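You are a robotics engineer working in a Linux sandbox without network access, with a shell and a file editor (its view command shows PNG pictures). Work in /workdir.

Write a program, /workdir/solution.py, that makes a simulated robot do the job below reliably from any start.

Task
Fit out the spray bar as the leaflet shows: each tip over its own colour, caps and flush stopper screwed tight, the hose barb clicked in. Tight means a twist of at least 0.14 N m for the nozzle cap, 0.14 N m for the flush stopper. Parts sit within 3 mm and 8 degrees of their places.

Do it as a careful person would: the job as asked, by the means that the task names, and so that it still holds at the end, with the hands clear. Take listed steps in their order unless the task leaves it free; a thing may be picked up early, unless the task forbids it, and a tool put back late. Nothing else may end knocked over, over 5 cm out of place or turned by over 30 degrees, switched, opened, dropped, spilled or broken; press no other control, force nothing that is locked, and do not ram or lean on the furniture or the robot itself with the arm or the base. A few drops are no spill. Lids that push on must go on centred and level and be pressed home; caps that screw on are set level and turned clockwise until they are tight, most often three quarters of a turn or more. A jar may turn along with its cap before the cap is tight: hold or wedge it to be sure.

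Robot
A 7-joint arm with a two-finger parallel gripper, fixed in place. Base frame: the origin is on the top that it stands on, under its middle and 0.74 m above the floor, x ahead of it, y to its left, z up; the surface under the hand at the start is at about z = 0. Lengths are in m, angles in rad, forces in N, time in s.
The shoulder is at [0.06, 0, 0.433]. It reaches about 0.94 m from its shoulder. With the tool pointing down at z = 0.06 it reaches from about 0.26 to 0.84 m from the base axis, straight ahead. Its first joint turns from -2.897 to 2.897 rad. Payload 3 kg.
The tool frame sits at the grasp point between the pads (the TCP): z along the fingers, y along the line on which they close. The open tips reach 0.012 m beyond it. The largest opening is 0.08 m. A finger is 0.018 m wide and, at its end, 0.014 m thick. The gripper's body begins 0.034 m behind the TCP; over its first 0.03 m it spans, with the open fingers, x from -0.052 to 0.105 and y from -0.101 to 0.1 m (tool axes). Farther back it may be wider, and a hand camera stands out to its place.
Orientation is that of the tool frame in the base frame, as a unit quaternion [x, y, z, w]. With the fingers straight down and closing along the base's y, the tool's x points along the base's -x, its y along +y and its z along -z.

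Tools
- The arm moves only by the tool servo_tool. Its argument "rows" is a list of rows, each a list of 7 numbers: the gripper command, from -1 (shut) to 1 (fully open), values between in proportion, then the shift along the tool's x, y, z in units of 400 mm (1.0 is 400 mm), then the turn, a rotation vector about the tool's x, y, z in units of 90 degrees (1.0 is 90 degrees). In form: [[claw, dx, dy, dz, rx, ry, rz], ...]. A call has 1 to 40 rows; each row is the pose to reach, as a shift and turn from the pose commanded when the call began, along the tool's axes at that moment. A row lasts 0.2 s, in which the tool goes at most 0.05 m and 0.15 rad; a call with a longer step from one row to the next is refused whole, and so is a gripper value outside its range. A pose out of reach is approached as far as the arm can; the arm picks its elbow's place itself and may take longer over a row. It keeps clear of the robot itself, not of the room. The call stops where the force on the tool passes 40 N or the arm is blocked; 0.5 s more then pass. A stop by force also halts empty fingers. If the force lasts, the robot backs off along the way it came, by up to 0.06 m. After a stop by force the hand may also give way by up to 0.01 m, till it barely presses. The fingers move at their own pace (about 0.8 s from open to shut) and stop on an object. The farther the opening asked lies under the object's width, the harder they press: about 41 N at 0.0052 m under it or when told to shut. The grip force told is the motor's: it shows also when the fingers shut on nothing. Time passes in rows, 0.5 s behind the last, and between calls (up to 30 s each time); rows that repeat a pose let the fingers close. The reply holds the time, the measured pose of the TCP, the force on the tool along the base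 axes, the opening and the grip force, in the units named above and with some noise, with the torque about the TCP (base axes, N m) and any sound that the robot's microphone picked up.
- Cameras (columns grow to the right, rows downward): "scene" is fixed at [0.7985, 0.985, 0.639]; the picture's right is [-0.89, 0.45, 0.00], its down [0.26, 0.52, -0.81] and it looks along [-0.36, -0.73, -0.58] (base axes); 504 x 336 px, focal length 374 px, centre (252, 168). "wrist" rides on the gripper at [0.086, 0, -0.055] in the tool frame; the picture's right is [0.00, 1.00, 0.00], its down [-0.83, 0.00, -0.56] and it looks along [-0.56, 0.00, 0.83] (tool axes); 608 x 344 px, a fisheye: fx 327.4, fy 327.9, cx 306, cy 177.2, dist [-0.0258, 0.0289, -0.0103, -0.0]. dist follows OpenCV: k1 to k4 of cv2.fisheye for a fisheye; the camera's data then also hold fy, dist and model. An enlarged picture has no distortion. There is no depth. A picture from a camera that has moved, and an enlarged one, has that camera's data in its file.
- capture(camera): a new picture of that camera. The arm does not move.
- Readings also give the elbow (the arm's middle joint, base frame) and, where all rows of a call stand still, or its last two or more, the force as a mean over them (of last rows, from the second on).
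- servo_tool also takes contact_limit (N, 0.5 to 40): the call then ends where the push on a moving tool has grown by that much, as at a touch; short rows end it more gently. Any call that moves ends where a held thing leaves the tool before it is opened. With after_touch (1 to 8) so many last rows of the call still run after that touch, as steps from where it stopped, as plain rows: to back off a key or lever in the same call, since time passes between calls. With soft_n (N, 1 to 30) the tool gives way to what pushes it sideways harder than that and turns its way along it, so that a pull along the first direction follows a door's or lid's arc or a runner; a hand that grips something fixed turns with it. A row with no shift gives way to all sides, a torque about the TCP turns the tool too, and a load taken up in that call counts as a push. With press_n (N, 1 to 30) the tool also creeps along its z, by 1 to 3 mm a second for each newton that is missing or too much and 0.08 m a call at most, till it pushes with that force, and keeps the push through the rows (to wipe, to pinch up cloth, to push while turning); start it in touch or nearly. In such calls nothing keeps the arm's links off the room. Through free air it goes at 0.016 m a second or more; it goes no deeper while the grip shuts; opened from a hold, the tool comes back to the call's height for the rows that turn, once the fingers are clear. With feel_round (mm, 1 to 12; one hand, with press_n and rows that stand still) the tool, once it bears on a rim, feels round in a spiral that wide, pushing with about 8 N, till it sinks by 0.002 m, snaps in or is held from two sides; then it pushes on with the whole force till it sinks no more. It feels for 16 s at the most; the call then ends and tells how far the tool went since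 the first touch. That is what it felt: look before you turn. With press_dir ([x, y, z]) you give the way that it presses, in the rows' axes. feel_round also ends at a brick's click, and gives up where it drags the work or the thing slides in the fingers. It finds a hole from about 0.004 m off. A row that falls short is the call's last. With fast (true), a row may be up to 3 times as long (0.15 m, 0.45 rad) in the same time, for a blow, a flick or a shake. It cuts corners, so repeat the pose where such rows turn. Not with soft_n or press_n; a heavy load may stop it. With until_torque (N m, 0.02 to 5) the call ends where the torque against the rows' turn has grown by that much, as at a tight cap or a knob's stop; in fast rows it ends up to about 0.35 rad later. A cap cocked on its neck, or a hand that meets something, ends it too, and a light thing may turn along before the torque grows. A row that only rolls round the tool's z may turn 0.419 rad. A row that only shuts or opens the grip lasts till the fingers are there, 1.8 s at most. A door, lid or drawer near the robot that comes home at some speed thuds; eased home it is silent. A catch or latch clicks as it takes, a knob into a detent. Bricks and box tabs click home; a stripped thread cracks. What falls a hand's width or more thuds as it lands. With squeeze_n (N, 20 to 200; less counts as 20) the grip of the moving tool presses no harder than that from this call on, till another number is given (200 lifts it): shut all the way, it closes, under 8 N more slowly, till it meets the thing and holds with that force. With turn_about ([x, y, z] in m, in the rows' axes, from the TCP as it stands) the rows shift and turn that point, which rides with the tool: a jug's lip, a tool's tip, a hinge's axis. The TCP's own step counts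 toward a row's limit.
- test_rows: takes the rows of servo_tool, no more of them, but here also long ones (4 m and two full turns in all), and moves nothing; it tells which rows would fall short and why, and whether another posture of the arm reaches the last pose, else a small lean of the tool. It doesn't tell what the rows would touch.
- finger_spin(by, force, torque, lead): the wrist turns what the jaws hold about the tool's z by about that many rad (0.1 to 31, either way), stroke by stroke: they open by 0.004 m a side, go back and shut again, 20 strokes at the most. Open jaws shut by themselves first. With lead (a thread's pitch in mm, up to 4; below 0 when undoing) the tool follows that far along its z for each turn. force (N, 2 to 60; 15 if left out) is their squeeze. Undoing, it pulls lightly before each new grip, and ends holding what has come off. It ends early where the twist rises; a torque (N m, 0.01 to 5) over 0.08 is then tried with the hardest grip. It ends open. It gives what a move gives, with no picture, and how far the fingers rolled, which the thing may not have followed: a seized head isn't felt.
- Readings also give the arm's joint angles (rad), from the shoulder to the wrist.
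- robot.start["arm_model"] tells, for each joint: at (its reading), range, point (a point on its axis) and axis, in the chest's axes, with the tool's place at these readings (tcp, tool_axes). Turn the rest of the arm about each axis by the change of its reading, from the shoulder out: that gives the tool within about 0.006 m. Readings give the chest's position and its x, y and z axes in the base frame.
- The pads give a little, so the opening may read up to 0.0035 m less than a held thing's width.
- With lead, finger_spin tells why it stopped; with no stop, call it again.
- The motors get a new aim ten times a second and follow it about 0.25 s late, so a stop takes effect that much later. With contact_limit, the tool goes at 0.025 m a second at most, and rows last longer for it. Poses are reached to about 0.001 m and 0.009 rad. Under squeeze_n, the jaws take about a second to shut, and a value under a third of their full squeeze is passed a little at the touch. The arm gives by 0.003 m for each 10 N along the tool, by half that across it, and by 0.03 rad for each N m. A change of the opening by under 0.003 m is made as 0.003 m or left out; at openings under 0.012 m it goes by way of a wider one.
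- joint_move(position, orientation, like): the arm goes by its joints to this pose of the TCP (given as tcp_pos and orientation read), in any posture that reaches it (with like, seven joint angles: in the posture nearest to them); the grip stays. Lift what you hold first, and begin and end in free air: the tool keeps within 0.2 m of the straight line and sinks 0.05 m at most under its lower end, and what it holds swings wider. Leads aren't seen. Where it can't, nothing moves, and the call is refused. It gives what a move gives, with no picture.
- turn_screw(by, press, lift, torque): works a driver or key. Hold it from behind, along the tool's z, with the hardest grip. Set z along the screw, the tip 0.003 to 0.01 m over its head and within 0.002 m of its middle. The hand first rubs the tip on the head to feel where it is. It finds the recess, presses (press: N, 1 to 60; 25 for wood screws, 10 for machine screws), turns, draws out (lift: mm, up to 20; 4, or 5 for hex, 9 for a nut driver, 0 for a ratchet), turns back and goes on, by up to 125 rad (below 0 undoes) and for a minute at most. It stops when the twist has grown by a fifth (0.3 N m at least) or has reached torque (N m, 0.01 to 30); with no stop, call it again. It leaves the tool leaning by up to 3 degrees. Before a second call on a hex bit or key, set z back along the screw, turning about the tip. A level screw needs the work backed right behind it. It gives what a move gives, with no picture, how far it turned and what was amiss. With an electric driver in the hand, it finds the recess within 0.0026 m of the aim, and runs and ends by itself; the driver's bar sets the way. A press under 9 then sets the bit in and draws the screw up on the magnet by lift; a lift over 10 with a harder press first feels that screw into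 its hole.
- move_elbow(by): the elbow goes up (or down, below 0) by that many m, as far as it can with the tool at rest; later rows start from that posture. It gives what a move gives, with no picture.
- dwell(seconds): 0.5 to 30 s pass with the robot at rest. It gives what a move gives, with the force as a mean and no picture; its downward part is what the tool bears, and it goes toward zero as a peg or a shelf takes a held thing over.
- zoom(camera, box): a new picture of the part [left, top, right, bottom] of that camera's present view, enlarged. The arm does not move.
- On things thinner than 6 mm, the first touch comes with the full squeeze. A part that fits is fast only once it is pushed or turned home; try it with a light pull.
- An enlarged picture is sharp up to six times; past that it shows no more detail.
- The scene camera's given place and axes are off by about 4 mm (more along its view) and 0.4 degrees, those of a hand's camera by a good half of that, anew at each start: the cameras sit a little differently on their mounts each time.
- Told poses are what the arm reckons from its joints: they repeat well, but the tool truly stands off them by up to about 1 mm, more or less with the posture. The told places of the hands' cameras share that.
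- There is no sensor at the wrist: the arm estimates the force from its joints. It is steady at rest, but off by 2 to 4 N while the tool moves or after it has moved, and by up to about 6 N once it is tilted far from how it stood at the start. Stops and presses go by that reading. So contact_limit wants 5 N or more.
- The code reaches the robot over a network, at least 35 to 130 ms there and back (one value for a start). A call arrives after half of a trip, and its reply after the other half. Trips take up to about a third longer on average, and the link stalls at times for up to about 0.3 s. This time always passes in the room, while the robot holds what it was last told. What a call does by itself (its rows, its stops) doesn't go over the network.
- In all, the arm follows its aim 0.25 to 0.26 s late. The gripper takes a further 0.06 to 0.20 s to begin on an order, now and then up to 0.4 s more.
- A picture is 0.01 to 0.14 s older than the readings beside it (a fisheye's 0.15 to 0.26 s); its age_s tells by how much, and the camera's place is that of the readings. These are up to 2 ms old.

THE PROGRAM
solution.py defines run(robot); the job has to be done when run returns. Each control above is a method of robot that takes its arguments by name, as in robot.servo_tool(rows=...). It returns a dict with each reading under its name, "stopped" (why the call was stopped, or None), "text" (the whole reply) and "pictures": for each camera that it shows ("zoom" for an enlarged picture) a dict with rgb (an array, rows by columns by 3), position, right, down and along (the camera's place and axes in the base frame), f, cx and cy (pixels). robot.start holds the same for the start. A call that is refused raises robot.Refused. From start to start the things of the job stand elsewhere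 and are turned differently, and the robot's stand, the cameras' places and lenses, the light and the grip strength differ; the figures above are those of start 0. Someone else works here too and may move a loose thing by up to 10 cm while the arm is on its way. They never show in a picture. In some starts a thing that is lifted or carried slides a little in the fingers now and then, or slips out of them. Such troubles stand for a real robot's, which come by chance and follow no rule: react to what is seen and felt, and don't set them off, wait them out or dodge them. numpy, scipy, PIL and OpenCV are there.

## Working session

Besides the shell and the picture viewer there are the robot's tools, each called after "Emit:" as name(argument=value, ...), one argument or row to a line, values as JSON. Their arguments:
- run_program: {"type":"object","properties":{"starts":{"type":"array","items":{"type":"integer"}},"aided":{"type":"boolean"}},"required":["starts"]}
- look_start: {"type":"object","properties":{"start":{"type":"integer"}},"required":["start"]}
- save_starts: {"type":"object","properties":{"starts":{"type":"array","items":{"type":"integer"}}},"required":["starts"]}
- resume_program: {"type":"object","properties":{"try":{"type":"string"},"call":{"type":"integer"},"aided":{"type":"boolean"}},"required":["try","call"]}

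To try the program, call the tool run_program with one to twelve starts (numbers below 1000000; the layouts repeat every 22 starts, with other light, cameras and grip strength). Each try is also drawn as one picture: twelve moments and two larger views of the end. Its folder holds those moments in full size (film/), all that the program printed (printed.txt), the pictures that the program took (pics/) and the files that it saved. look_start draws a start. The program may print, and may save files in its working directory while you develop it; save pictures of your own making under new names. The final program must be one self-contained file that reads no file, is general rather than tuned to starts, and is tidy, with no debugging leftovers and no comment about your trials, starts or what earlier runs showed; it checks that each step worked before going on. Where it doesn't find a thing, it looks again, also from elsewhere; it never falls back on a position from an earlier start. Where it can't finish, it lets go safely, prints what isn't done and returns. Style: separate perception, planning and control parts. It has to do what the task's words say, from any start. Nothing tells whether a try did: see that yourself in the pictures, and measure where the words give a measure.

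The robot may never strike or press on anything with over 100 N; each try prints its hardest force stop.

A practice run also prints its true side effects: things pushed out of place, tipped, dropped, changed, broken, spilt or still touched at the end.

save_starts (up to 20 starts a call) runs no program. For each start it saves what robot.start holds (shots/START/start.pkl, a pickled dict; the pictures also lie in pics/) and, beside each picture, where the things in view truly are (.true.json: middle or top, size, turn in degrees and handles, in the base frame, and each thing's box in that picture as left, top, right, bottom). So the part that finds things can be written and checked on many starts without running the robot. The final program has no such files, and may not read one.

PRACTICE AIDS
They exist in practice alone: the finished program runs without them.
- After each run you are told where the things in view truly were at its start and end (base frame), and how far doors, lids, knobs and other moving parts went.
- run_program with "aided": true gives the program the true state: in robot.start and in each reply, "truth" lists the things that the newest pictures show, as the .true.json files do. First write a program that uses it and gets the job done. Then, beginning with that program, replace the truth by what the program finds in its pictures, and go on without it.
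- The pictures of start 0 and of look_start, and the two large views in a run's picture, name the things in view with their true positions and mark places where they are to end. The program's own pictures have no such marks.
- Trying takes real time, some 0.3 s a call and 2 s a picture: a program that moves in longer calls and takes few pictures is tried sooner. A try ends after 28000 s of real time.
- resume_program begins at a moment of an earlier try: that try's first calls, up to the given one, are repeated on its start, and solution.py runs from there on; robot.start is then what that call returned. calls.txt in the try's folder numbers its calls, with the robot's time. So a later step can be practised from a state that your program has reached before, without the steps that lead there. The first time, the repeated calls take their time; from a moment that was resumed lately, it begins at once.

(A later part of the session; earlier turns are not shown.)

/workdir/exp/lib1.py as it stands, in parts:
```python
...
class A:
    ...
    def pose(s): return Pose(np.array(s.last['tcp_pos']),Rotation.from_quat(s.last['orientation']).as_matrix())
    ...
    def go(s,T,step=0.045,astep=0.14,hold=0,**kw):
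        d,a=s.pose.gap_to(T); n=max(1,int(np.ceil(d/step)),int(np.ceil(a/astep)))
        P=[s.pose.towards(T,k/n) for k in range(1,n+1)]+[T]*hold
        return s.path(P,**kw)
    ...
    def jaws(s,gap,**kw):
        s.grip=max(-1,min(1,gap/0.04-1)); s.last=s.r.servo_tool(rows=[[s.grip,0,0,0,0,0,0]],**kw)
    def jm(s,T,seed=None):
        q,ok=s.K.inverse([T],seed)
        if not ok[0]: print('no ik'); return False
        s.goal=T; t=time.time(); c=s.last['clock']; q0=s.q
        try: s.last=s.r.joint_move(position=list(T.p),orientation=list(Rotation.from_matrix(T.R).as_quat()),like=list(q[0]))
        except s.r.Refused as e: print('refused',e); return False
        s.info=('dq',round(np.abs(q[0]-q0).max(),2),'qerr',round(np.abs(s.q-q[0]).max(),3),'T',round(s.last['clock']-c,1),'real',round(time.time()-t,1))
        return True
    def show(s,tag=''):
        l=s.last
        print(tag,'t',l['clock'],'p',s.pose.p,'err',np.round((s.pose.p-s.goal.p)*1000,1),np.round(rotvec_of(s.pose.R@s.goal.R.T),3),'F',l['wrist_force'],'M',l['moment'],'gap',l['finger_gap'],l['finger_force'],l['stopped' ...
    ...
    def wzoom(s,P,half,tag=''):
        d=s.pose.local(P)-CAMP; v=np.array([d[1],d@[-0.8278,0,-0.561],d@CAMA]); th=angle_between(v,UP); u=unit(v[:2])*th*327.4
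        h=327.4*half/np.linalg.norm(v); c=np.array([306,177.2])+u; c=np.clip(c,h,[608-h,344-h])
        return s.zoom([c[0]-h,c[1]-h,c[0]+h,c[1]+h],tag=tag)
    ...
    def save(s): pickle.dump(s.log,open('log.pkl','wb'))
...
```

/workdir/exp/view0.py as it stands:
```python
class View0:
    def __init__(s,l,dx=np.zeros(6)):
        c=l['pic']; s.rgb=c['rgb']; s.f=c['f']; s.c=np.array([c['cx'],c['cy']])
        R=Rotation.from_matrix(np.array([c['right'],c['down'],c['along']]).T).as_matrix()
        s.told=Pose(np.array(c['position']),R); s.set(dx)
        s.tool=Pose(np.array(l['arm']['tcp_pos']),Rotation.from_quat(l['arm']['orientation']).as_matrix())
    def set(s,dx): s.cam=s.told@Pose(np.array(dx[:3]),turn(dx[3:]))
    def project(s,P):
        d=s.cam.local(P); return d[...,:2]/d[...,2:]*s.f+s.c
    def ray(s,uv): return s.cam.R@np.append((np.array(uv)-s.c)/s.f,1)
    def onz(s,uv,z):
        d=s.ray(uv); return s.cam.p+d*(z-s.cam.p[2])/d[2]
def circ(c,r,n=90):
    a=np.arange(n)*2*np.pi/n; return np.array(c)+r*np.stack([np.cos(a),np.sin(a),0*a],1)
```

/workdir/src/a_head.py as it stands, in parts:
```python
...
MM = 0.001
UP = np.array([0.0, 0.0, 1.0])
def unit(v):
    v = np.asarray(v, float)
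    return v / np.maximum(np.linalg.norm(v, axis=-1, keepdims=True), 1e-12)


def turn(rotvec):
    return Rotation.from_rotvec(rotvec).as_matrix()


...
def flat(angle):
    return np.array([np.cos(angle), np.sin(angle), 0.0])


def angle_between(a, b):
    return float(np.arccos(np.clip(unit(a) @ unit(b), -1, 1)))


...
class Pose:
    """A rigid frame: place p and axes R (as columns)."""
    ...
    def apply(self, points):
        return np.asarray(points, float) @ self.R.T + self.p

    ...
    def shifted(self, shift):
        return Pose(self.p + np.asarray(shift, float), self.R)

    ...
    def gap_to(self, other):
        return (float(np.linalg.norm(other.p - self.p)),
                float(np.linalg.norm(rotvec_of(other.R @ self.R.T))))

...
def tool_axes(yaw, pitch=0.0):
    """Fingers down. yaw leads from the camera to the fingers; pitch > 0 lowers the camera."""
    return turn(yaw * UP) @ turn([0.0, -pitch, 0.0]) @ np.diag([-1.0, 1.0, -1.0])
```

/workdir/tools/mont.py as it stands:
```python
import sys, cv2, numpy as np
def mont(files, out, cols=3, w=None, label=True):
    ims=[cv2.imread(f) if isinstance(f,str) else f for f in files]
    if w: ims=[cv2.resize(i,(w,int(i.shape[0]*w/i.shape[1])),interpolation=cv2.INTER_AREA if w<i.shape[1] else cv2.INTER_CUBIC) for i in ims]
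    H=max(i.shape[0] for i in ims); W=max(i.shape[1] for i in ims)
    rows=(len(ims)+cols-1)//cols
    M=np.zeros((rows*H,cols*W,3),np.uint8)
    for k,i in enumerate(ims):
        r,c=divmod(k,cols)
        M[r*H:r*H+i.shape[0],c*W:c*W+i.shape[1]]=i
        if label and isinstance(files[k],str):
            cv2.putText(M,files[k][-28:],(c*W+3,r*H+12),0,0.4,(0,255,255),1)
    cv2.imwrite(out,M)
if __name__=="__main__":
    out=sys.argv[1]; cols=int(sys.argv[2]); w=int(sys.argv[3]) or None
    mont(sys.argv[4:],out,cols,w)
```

```bash
cd /workdir; cat > /tmp/dims.py <<'EOF'
exec(open('src/a_head.py').read()+open('exp/view0.py').read())
import pickle,sys
from tools.mont import mont
np.set_printoptions(precision=2,suppress=True,linewidth=170)
DX=np.array([0.0018,0.0014,-0.0002,-0.0011,-0.0007,-0.0002])
L=pickle.load(open('runs/007_start0/log.pkl','rb'))
A=np.arange(72)*2*np.pi/72
def lathe(*rings): return np.vstack([np.c_[r*np.cos(A),r*np.sin(A),z+0*A] for r,z in rings])*MM
def rbox(x0,x1,hy,z0,z1,rr):
    d=unit(np.array([(i,j,k) for i in (-1,-.5,0,.5,1) for j in (-1,-.5,0,.5,1) for k in (-1,-.5,0,.5,1) if max(abs(i),abs(j),abs(k))==1]))
    return np.vstack([np.array([x,y,z])+rr*d for x in (x0+rr,x1-rr) for y in (-hy+rr,hy-rr) for z in (z0+rr,z1-rr)])*MM
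def sd(pieces,T,v,pts):
    out=[]
    for P in pieces:
        uv=v.project(T.apply(P)); h=uv[cv2.convexHull(uv.astype(np.float32),returnPoints=False)[:,0]]
        e=np.roll(h,-1,0)-h; k=np.linalg.norm(e,axis=1)>1e-3; n=unit(np.c_[e[k,1],-e[k,0]])
        out.append((pts@n.T-(n*h[k]).sum(1)).max(1))
    return np.min(out,0)
def contour(v,kind):
    f=cv2.GaussianBlur(v.rgb.astype(np.float32),(0,0),0.8); r,g,b=f[...,0],f[...,1],f[...,2]; mx=f.max(2)+3
    m={'stopper':(r-b)/mx>0.58,'cap':(r-g)/mx>0.4,'tip':(b-g)/mx>0.08,'barb':(r-b)/mx<0.21,'strainer':(r-b)/mx<0.2,'seal':mx<np.median(mx[250:350,150:200])*0.42}[kind]
    if kind=='barb': m&=mx>45
    m=cv2.morphologyEx(m.astype(np.uint8),cv2.MORPH_CLOSE,np.ones((3,3)));m=cv2.morphologyEx(m,cv2.MORPH_OPEN,np.ones((3,3)))
    cs=cv2.findContours(m,cv2.RETR_EXTERNAL,cv2.CHAIN_APPROX_NONE)[0]; cs=[c for c in cs if len(c)>200]
    c=min(cs,key=lambda c:np.linalg.norm(c[:,0].mean(0)-304))[:,0].astype(float)
    t=unit(ndimage.gaussian_filter1d(c,3,axis=0,order=1,mode='wrap')); n=np.c_[-t[:,1],t[:,0]]
    s=np.arange(-3,3.01,0.25); P=c[:,None]+n[:,None]*s[None,:,None]
    pr=np.stack([ndimage.map_coordinates(f[...,k],[P[...,1],P[...,0]],order=3,mode='nearest') for k in range(3)],-1)
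    return (c+n*s[np.linalg.norm(np.gradient(pr,axis=1),axis=2).argmax(1)][:,None])[::3]
def T_(p,axis=UP,spin=0):
    z=unit(axis); x=unit(np.cross(UP,z)) if abs(z[2])<.999 else flat(0); return Pose(np.array(p),np.c_[x,np.cross(z,x),z]@turn(spin*UP))
M={
 'strainer':(lambda d:[lathe((d[0]-.8,0),(d[0],.8),(d[0],d[1])),lathe((d[2],d[1]),(d[2],d[3])),lathe((d[4],d[3]),(d[4],33-d[5]),(d[4]-d[5],33))],[5.3,24,8.5,26,3.8,1],T_([.694,.371,0])),
 'tip':(lambda d:[lathe((d[0],0),(d[0],d[1])),lathe((d[2],0),(d[2],15-d[3]),(d[4],15))],[8.5,2,6,2,4.5],T_([.368,.1,0])),
 'seal':(lambda d:[lathe((d[0],0),(d[0],d[1]))],[8.5,3],T_([.612,.477,.015])),
 'cap':(lambda d:[lathe((d[0],0),(d[0],20)),rbox(-d[1],d[1],d[2],d[3],d[4],1.2)],[15,22,2.2,2,17],T_([.246,.192,0],UP,np.radians(-120))),
 'barb':(lambda d:[lathe((d[0]-1,0),(d[0],1.2),(d[0],d[1])),lathe((d[2],d[1]),(d[2],d[3]-1),(d[2]-1,d[3])),lathe((d[4],d[3]),(d[4],46))]+[lathe((d[5],z),(d[6],z+d[8])) for z in (d[7],d[7]+d[8],d[7]+2*d[8])],[4.9,13,9,23,4,5.5,4.1,28,6],None),
 'stopper':(lambda d:[lathe((d[0]-1,0),(d[0],1),(d[0],d[1])),lathe((d[2],d[1]),(d[2],d[3])),rbox(-d[4],d[4],d[5],d[3],d[6],d[7])],[5.9,10,10,13.5,15,3,28,1.5],None)}
ims=[]
for kind,(mk,d0,T0) in M.items():
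    vs=[View0(l,DX) for l in L if l['tag']==kind]
    if kind=='cap': vs=[vs[0],vs[2]]
    if kind=='barb': vs=vs[1:]
    C=[contour(v,kind) for v in vs]; n=len(d0)
    def res(x,T0):
        T=Pose(T0.p+x[n:n+3]*MM,turn(x[n+3:n+6]*.05)@T0.R); P=mk(x[:n])
        pr=[x[n+3:n+5]*100] if kind not in('barb','stopper') else []
        return np.concatenate([sd(P,T,v,c+x[n+6+2*i:][:2]) for i,(v,c) in enumerate(zip(vs,C))]+[x[n+6:]*2,(x[:n]-d0)*.3,x[n+5:n+6]*.1]+pr)
    x0=np.concatenate([d0,np.zeros(6+2*len(vs))])
    if T0 is None:
        c,t,h={'barb':([.38,.373,.009],90,23),'stopper':([.473,.451,.008],114,14)}[kind]
        cands=[T_(np.array(c)-h*MM*a,a) for a in [flat(y)*np.sin(np.radians(t))+UP*np.cos(np.radians(t)) for y in np.arange(0,6.28,.1)]]
        T0=min(cands,key=lambda T:np.abs(res(x0,T)).mean())
    x=x0
    for fs in (10,2,0.7): x=least_squares(res,x,args=(T0,),loss='cauchy',f_scale=fs,diff_step=None,max_nfev=30).x
    T=Pose(T0.p+x[n:n+3]*MM,turn(x[n+3:n+6]*.05)@T0.R)
    print(kind,x[:n],'pos',T.p*1000,'tilt',np.degrees(angle_between(T.axis,UP)).round(1),'shift',x[n+6:],'med',np.median(np.abs(res(x,T0))).round(2))
EOF
time python3 /tmp/dims.py
```

```text
strainer [ 4.18 23.26  8.42 26.11  2.56 -1.5 ] pos [693.66 369.5    0.94] tilt 0.5 shift [-0.03  4.8   0.06  0.01] med 0.34
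tip [8.45 2.23 6.18 1.23 5.13] pos [367.71 100.55   1.56] tilt 0.0 shift [-0.05 -0.03  2.44 -0.12] med 0.22
seal [8.39 2.6 ] pos [611.22 476.04  17.16] tilt 0.0 shift [ -0.03  -0.02   0.09 -16.03   0.01  -1.37  -0.    22.33] med 0.39
cap [14.81 21.42  2.49  2.59 19.33] pos [245.21 191.04   2.39] tilt 1.2 shift [  0.04  -0.1    0.   -18.75] med 0.43
barb [ 4.24 14.05  8.28 23.55  3.74  4.79  3.65 28.97  5.56] pos [403.44 379.07   9.7 ] tilt 89.7 shift [ 23.48 -12.64  23.61 -10.08 -11.39  -0.14] med 1.84
stopper [ 5.85  8.92  9.93 12.92 14.89  2.97 27.94  2.07] pos [463.08 441.89  15.4 ] tilt 114.6 shift [ -0.03 -11.98  -0.   -17.12   1.57 -11.2    1.78 -16.07] med 0.3
real	0m7.878s
user	0m13.549s
sys	0m0.147s
```

```bash
cd /workdir; python3 - <<'EOF'
s=open('/tmp/dims.py').read()
s=s.replace("[sd(P,T,v,c+x[n+6+2*i:][:2]) for i,(v,c) in enumerate(zip(vs,C))]","[rob(sd(P,T,v,c+x[n+6+2*i:][:2])) for i,(v,c) in enumerate(zip(vs,C))]")
s=s.replace("x[n+6:]*2,","x[n+6:]*0.5,").replace("for fs in (10,2,0.7): x=least_squares(res,x,args=(T0,),loss='cauchy',f_scale=fs,diff_step=None,max_nfev=30).x","for FS in (30,8,2,0.7): x=least_squares(res,x,args=(T0,),max_nfev=40).x")
s=s.replace("ims=[]","ims=[]; FS=1e3\ndef rob(e): return np.sign(e)*FS*np.sqrt(np.log1p((e/FS)**2))").replace("    x0=np.concatenate([d0","    FS=1e3\n    x0=np.concatenate([d0")
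s+='''    for i,(v,c) in enumerate(zip(vs,C)):
        if i>1: continue
        im=cv2.convertScaleAbs(v.rgb[:,:,::-1],alpha=1.2)
        for P in mk(x[:n]): cv2.polylines(im,[np.round(cv2.convexHull((v.project(T.apply(P))-x[n+6+2*i:][:2]).astype(np.float32))*16).astype(np.int32)],True,(0,255,0),1,cv2.LINE_AA,4)
        ims.append(im[60:560,54:554])
mont(ims,'/tmp/m.png',4,400)
'''
open('/tmp/dims.py','w').write(s)
EOF
time python3 /tmp/dims.py
```

```text
strainer [ 4.43 23.24  8.44 26.02  2.64 -1.43] pos [694.03 369.51   0.53] tilt 0.0 shift [ 1.21  1.81  0.9  -1.45] med 0.32
tip [8.45 2.22 6.18 1.22 5.11] pos [367.68 100.33   1.61] tilt 0.0 shift [-1.21 -0.39  1.28 -1.55] med 0.22
seal [8.44 2.64] pos [612.24 475.21  16.35] tilt 0.0 shift [ 4.79 -1.98  0.4  -1.3  -9.14 -4.35  1.81  7.34] med 0.35
cap [14.76 21.54  2.47  3.31 19.1 ] pos [245.89 191.44   2.8 ] tilt 0.0 shift [ 2.64  1.41  1.19 -6.63] med 0.42
barb [ 4.16 14.34  8.18 23.85  3.68  4.73  3.62 29.15  5.5 ] pos [402.71 377.22  11.46] tilt 89.8 shift [ 2.3  -6.1   3.25  0.13 -2.86 -7.  ] med 1.12
stopper [ 5.84  8.91  9.91 12.89 14.81  2.99 27.79  2.  ] pos [463.39 441.95  16.3 ] tilt 114.5 shift [  2.46  -1.46   2.13 -13.73   2.2   -0.2   -1.47  -9.72] med 0.34
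real	0m10.900s
user	0m19.184s
sys	0m0.128s
```

View /tmp/m.png

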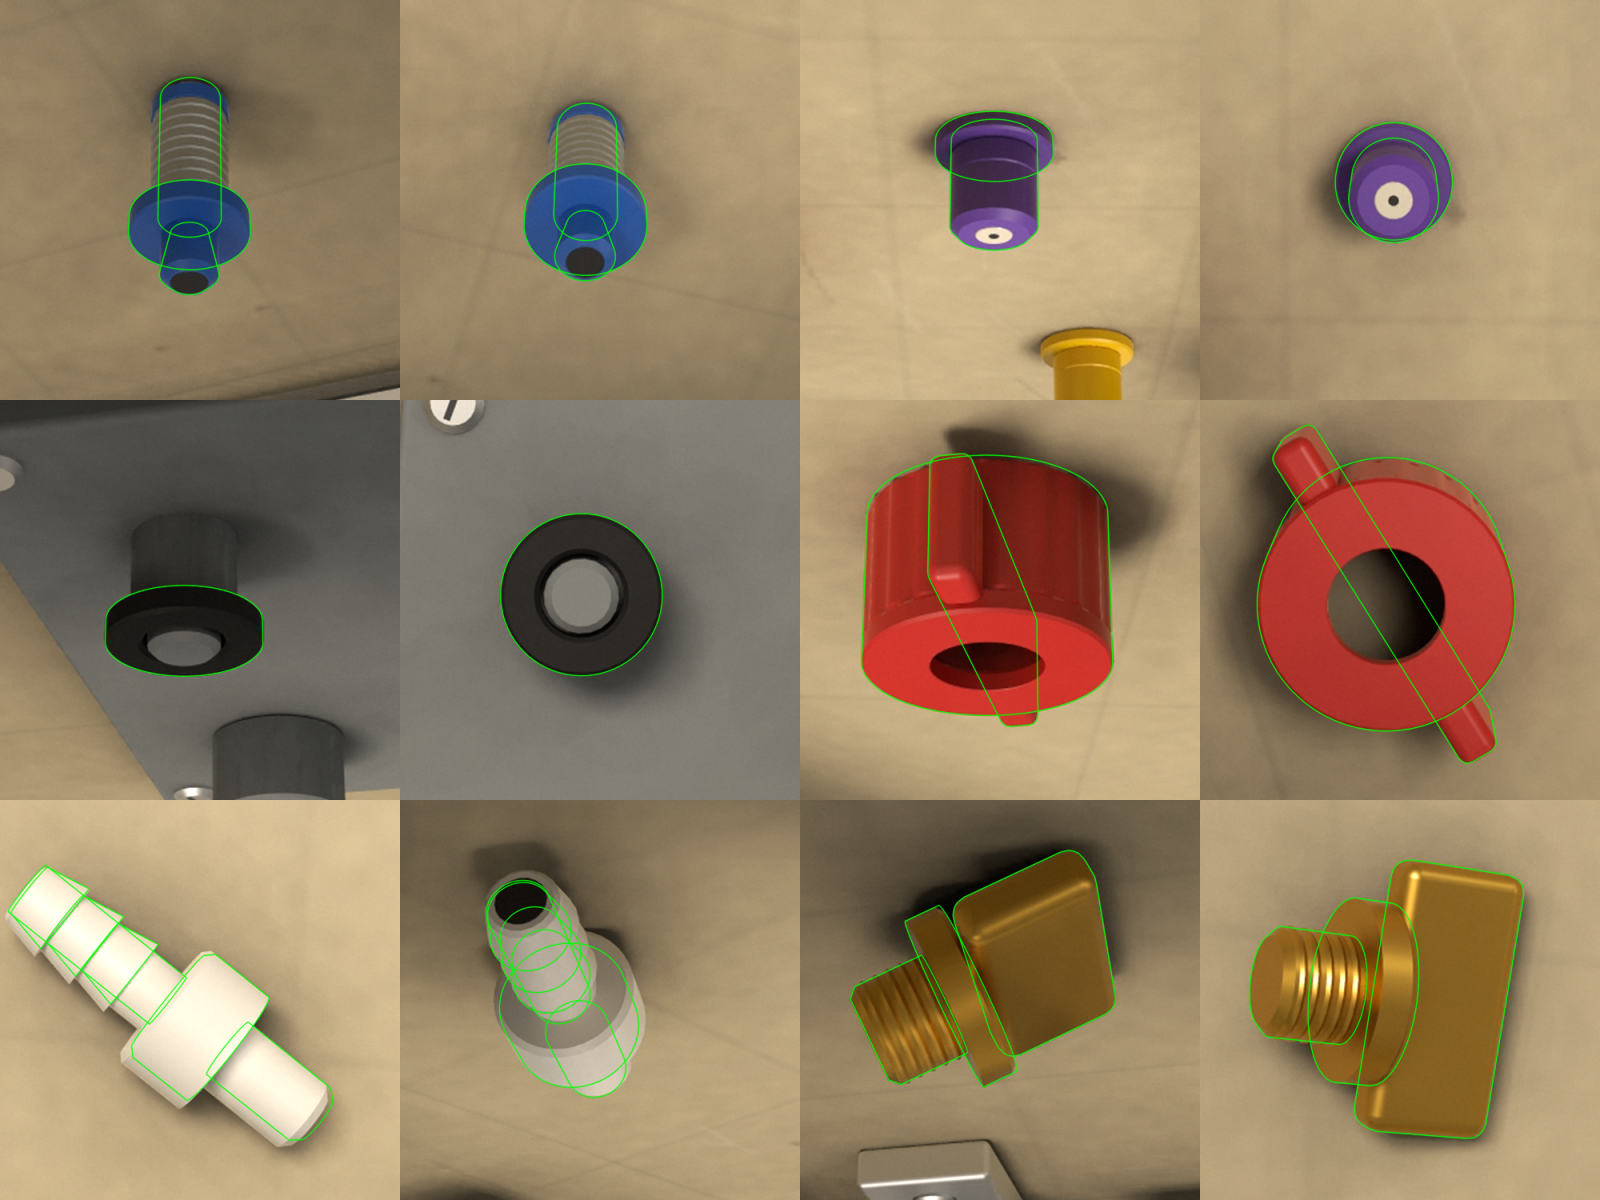

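```bash
cd /workdir; cat >> exp/lib1.py <<'EOF'
BIAS=np.array([0.0005,0.0007,-0.0003])
PORT={k:np.array(v)+BIAS for k,v in dict(P=(0.4345,0.271,0.078),G=(0.4982,0.3347,0.078),Y=(0.3706,0.2073,0.078),I=(0.5535,0.3899,0.0645),F=(0.3155,0.1521,0.0645)).items()}
def tell(a,name,near=None):
    t=[x for x in a.truth if name in x['name']]
    if near is not None and t: t=[min(t,key=lambda x:np.linalg.norm(np.array(x['centre'])-near))]
    print('   truth',[{k:v for k,v in x.items() if k not in('box','size')} for x in t])
def exact(a,T):
    a.go(T)
    for _ in range(2):
        if a.pose.gap_to(T)[0]>0.0003: a.go(T)
def pick(a,T,opening,shut=0.0,tag='',**kw):
    a.jaws(opening); a.jm(T.shifted([0,0,0.11])); exact(a,T.shifted([0,0,0.012])); a.go(T,contact_limit=6); a.show('down')
    a.jaws(shut,**kw); a.show('shut'); a.go(T.shifted([0,0,0.12])); a.show('lift'); a.wzoom(T.shifted([0,0,0.12]).apply([0,0,0.018]),0.026,tag+' held')
EOF
cat > exp/e4.py <<'EOF'
def put(a,T,depth,name,opening):
    a.jm(T.shifted([0,0,0.05])); exact(a,T.shifted([0,0,depth+0.004])); a.wzoom(a.pose.apply([0,0,0.025]),0.026,name+' hover'); a.show('hover')
    a.go(T.shifted([0,0,-0.003]),step=0.004,contact_limit=6); a.show('in'); a.wzoom(a.pose.apply([0,0,0.015]),0.02,name+' in'); tell(a,name,PORT['P'])
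    a.jaws(opening); a.show('open'); a.go(a.pose.shifted([0,0,0.05])); a.wzoom(PORT['P'],0.026,name+' done'); tell(a,name,PORT['P'])
def run(robot):
    a=A(robot); R=tool_axes(-0.8); P=PORT['P']; R2=tool_axes(0.78)
    pick(a,Pose(np.array([0.48,0.233,0.0265+0.012])+BIAS,tool_axes(-0.78)),0.02,tag='strainer'); tell(a,'strainer',a.pose.p)
    put(a,Pose(P+[0,0,0.0265-0.0232+0.012],R),0.0232,'strainer',0.02)
    pick(a,Pose(np.array([0.6116,0.4773,0.014+0.012])+BIAS,tool_axes(0.78)),0.028,0.0,tag='seal',squeeze_n=20); tell(a,'seal',a.pose.p)
    put(a,Pose(P+[0,0,0.0028-0.001+0.012],R),0.007,'seal',0.026)
    pick(a,Pose(np.array([0.368,0.100,0.005+0.012])+BIAS,tool_axes(-0.78)),0.024,0.0,tag='tip',squeeze_n=200); tell(a,'purple',a.pose.p)
    put(a,Pose(P+[0,0,0.0054+0.005+0.012],R),0.005,'purple',0.024)
    pick(a,Pose(np.array([0.427,0.087,0.005+0.012])+BIAS,tool_axes(np.radians(28))),0.042,tag='cap'); tell(a,'cap',a.pose.p)
    T=Pose(P+[0,0,0.005+0.012],R)
    a.jm(T.shifted([0,0,0.05])); exact(a,T.shifted([0,0,0.024])); a.wzoom(a.pose.apply([0,0,0.02]),0.03,'cap hover')
    a.go(T.shifted([0,0,-0.015]),step=0.004,contact_limit=6); a.show('cap on'); a.wzoom(a.pose.apply([0,0,0.015]),0.03,'cap on'); tell(a,'cap',P)
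    a.save()
EOF
cat src/a_head.py src/kin.py exp/lib1.py exp/e4.py > solution.py
```

```text
(no output)
```

Emit:
run_program(
  starts=[0],
  aided=true,
)

```text
start 0: the program ran to its end; ended at 77 s after 73 calls; force stops 0; side effects: sb cap2 is still touched; picture: runs/008_start0/film.png
truly, at the start (base frame, m): nozzle strainer middle [0.694, 0.371, 0.017], turned -89.0 degrees; rubber seal middle [0.682, 0.548, 0.017], turned -135.0 degrees; green nozzle tip middle [0.196, -0.02, 0.013], turned 160.0 degrees; nozzle strainer middle [0.632, 0.335, 0.017], turned 43.0 degrees; rubber seal middle [0.647, 0.513, 0.017], turned -135.0 degrees; purple nozzle tip middle [0.368, 0.1, 0.008], turned -150.0 degrees; nozzle strainer middle [0.48, 0.233, 0.017], turned 107.0 degrees; rubber seal middle [0.612, 0.477, 0.017], turned -135.0 degrees; yellow nozzle tip middle [0.41, 0.168, 0.008], turned 42.0 degrees; nozzle cap middle [0.253, -0.091, 0.01], turned 83.0 degrees; nozzle cap middle [0.246, 0.192, 0.01], turned -120.0 degrees; nozzle cap middle [0.427, 0.087, 0.01], turned 28.0 degrees; hose barb middle [0.38, 0.376, 0.009], turned -170.0 degrees; flush stopper middle [0.473, 0.451, 0.008], turned 131.0 degrees; orange nozzle tip middle [0.249, 0.016, 0.019], turned -135.0 degrees; leaflet middle [0.682, 0.124, 0.133], turned -138.0 degrees
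truly, at the end (base frame, m): nozzle strainer middle [0.694, 0.371, 0.017], turned -89.0 degrees; rubber seal middle [0.682, 0.548, 0.017], turned -135.0 degrees; green nozzle tip middle [0.196, -0.02, 0.013], turned 160.0 degrees; nozzle strainer middle [0.632, 0.335, 0.017], turned 43.0 degrees; rubber seal middle [0.647, 0.513, 0.017], turned -135.0 degrees; purple nozzle tip middle [0.435, 0.273, 0.09], turned -151.0 degrees; yellow nozzle tip middle [0.41, 0.168, 0.008], turned 42.0 degrees; nozzle cap middle [0.253, -0.091, 0.01], turned 83.0 degrees; nozzle cap middle [0.246, 0.192, 0.01], turned -120.0 degrees; nozzle cap middle [0.435, 0.272, 0.082], turned -45.0 degrees; hose barb middle [0.38, 0.376, 0.009], turned -170.0 degrees; flush stopper middle [0.473, 0.451, 0.008], turned 131.0 degrees; leaflet middle [0.682, 0.124, 0.133], turned -138.0 degrees; orange nozzle tip middle [0.249, 0.016, 0.019], turned -135.0 degrees
': [0.435, 0.272, 0.081], 'yaw': 128.0, 'tilt': 0, 'foot_top_z': [0.079, 0.082]}]
down t 46.5 p [0.3688 0.101  0.017 ] err [0.3 0.3 0.3] [-0.002  0.001 -0.004] F [0.7, 0.0, 0.6] M [-0.1, -0.1, 0.02] gap 0.023 0.0  
shut t 47.5 p [0.3688 0.1009 0.0171] err [0.3 0.2 0.4] [ 0.007 -0.005 -0.004] F [0.6, 1.2, 0.2] M [-0.21, -0.12, -0.01] gap 0.0112 40.9  ['mean force: [0.53, 1.0, 0.47]']
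lift t 48.7 p [0.3688 0.1016 0.1359] err [ 0.3  0.9 -0.8] [-0.     0.    -0.004] F [0.6, -0.4, -0.4] M [0.01, 0.02, -0.12] gap 0.011 41.1  
   truth [{'name': 'purple nozzle tip', 'centre': [0.368, 0.102, 0.127], 'yaw': -150.0, 'tilt': 0, 'foot_top_z': [0.119, 0.134]}]
hover t 53.0 p [0.4357 0.2716 0.1085] err [ 0.7 -0.1 -0.6] [-0.003 -0.003 -0.001] F [-1.1, 0.8, 1.1] M [-0.14, -0.27, -0.08] gap 0.011 41.2  
in t 54.6 p [0.4351 0.2723 0.0984] err [0.1 0.6 1.3] [ 0.003  0.003 -0.001] F [0.8, -0.4, 3.4] M [-0.09, -0.18, -0.03] gap 0.011 41.2  
   truth [{'name': 'purple nozzle tip', 'centre': [0.435, 0.273, 0.089], 'yaw': -151.0, 'tilt': 0, 'foot_top_z': [0.082, 0.097]}]
open t 56.0 p [0.4343 0.2718 0.097 ] err [-0.7  0.1 -0.1] [ 0.003  0.003 -0.001] F [0.7, 0.0, -0.5] M [-0.12, -0.16, 0.02] gap 0.0241 0.0  ['mean force: [0.7, 0.26, 0.93]']
   truth [{'name': 'purple nozzle tip', 'centre': [0.434, 0.273, 0.09], 'yaw': -151.0, 'tilt': 0, 'foot_top_z': [0.082, 0.097]}]
down t 65.3 p [0.4272 0.0877 0.0171] err [-0.3  0.   0.4] [-0.002 -0.     0.   ] F [-0.7, 0.1, 1.1] M [0.01, -0.18, 0.04] gap 0.0422 0.1  
shut t 67.0 p [0.4267 0.0872 0.0172] err [-0.8 -0.5  0.5] [0.002 0.007 0.   ] F [0.2, -0.4, 1.0] M [0.0, -0.17, 0.0] gap 0.0293 41.2  ['mean force: [0.07, -0.29, 0.94]']
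lift t 68.2 p [0.4269 0.0875 0.1368] err [-0.6 -0.2  0.1] [ 0.003 -0.005 -0.006] F [0.1, -0.4, 0.3] M [-0.06, -0.14, -0.04] gap 0.0293 40.9  
   truth [{'name': 'nozzle cap', 'centre': [0.426, 0.087, 0.13], 'yaw': 28.0, 'tilt': 1, 'foot_top_z': [0.119, 0.14]}]
cap on t 76.9 p [0.4356 0.271  0.0893] err [ 0.6 -0.7  9.6] [-0.     0.     0.005] F [0.8, 0.3, 1.9] M [0.24, -0.19, -0.02] gap 0.0293 40.6 stopped in row 9: the force on the tool changed by as much as was asked; the commanded pose now lies on the row's line, as far along as the tool got ["stopped in row 9: the force on the tool changed by as much as was asked; the commanded pose now lies on the row's line, as far along as the tool got"]
   truth [{'name': 'nozzle cap', 'centre': [0.435, 0.272, 0.082], 'yaw': -45.0, 'tilt': 0, 'foot_top_z': [0.072, 0.092]}]
```

```bash
cd /workdir; head -21 runs/008_start0/printed.txt | cut -c1-230; python3 tools/mont.py /tmp/m.png 5 330 $(ls runs/008_start0/pics/*zoom*.png)
```

```text
down t 7.5 p [0.4802 0.2332 0.0382] err [-0.3 -0.5  0. ] [-0.003  0.003 -0.001] F [-0.6, 0.0, 0.3] M [-0.04, -0.27, -0.09] gap 0.0203 0.1  
shut t 8.4 p [0.4798 0.2332 0.0381] err [-0.7 -0.5 -0.1] [ 0.001  0.002 -0.001] F [0.3, 0.2, 0.1] M [-0.12, -0.17, -0.15] gap 0.0065 41.3  ['mean force: [0.12, 0.19, 0.06]']
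lift t 9.6 p [0.481 0.234 0.158] err [ 0.5  0.3 -0.2] [ 0.001  0.002 -0.001] F [0.2, 0.1, 0.0] M [0.14, -0.1, -0.08] gap 0.0065 41.3  
   truth [{'name': 'nozzle strainer', 'centre': [0.481, 0.235, 0.136], 'yaw': 108.0, 'tilt': 1, 'foot_top_z': [0.12, 0.153]}]
hover t 13.4 p [0.4348 0.2717 0.1207] err [-0.2  0.   0.5] [ 0.001 -0.003 -0.001] F [0.8, -0.4, 0.4] M [0.1, 0.17, -0.14] gap 0.0065 40.9  
in t 16.2 p [0.4351 0.2715 0.0919] err [ 0.1 -0.2  1.9] [ 0.001 -0.003 -0.001] F [-0.1, -0.2, 1.5] M [-0.03, -0.07, -0.19] gap 0.0065 40.8 stopped in row 8: the force on the tool changed by as much as was asked; the commanded pose
   truth [{'name': 'nozzle strainer', 'centre': [0.435, 0.272, 0.071], 'yaw': 107.0, 'tilt': 0, 'foot_top_z': [0.054, 0.087]}]
open t 17.6 p [0.4351 0.2715 0.0919] err [ 0.1 -0.2  1.9] [ 0.002 -0.001  0.001] F [-0.2, -0.2, 0.8] M [-0.03, -0.05, -0.18] gap 0.0196 0.1  ['mean force: [-0.17, -0.21, 0.9]']
   truth [{'name': 'nozzle strainer', 'centre': [0.435, 0.272, 0.071], 'yaw': 107.0, 'tilt': 0, 'foot_top_z': [0.054, 0.087]}]
down t 26.7 p [0.6123 0.4777 0.0264] err [ 0.2 -0.3  0.7] [ 0.003 -0.001 -0.005] F [0.7, 0.1, 1.1] M [0.1, 0.14, -0.14] gap 0.0276 0.1  
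shut t 28.1 p [0.6124 0.4776 0.0263] err [ 0.3 -0.4  0.6] [-0.003  0.003 -0.005] F [0.8, -0.4, 0.9] M [0.1, 0.11, -0.11] gap 0.016 20.3  ['mean force: [0.77, -0.21, 1.0]']
lift t 29.3 p [0.6113 0.4778 0.1456] err [-0.8 -0.2 -0.1] [ 0.002 -0.004 -0.005] F [0.5, -0.1, 0.0] M [-0.01, 0.01, -0.22] gap 0.016 20.2  
   truth [{'name': 'rubber seal', 'centre': [0.611, 0.478, 0.137], 'yaw': -136.0, 'tilt': 6, 'foot_top_z': [0.134, 0.139]}]
hover t 35.0 p [0.4355 0.2718 0.102 ] err [ 0.5  0.1 -0.5] [-0.002  0.001  0.001] F [-0.2, 0.7, -0.1] M [-0.1, -0.1, -0.1] gap 0.016 19.9  
in t 37.0 p [0.4347 0.2718 0.0913] err [-0.3  0.1  2.8] [ 0.007 -0.003  0.001] F [0.1, -0.8, 0.9] M [0.04, -0.03, -0.1] gap 0.016 19.6 stopped in row 4: the force on the tool changed by as much as was asked; the commanded pose now
   truth [{'name': 'rubber seal', 'centre': [0.434, 0.273, 0.082], 'yaw': 134.0, 'tilt': 6, 'foot_top_z': [0.08, 0.085]}]
open t 38.4 p [0.4347 0.2718 0.0912] err [-0.3  0.1  2.7] [ 0.007 -0.003  0.001] F [0.0, -0.6, -0.1] M [0.05, -0.07, -0.1] gap 0.026 0.1  ['mean force: [0.1, -0.56, 0.1]']
   truth [{'name': 'rubber seal', 'centre': [0.435, 0.272, 0.081], 'yaw': 128.0, 'tilt': 0, 'foot_top_z': [0.079, 0.082]}]
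down t 46.5 p [0.3688 0.101  0.017 ] err [0.3 0.3 0.3] [-0.002  0.001 -0.004] F [0.7, 0.0, 0.6] M [-0.1, -0.1, 0.02] gap 0.023 0.0  
shut t 47.5 p [0.3688 0.1009 0.0171] err [0.3 0.2 0.4] [ 0.007 -0.005 -0.004] F [0.6, 1.2, 0.2] M [-0.21, -0.12, -0.01] gap 0.0112 40.9  ['mean force: [0.53, 1.0, 0.47]']
lift t 48.7 p [0.3688 0.1016 0.1359] err [ 0.3  0.9 -0.8] [-0.     0.    -0.004] F [0.6, -0.4, -0.4] M [0.01, 0.02, -0.12] gap 0.011 41.1  
```

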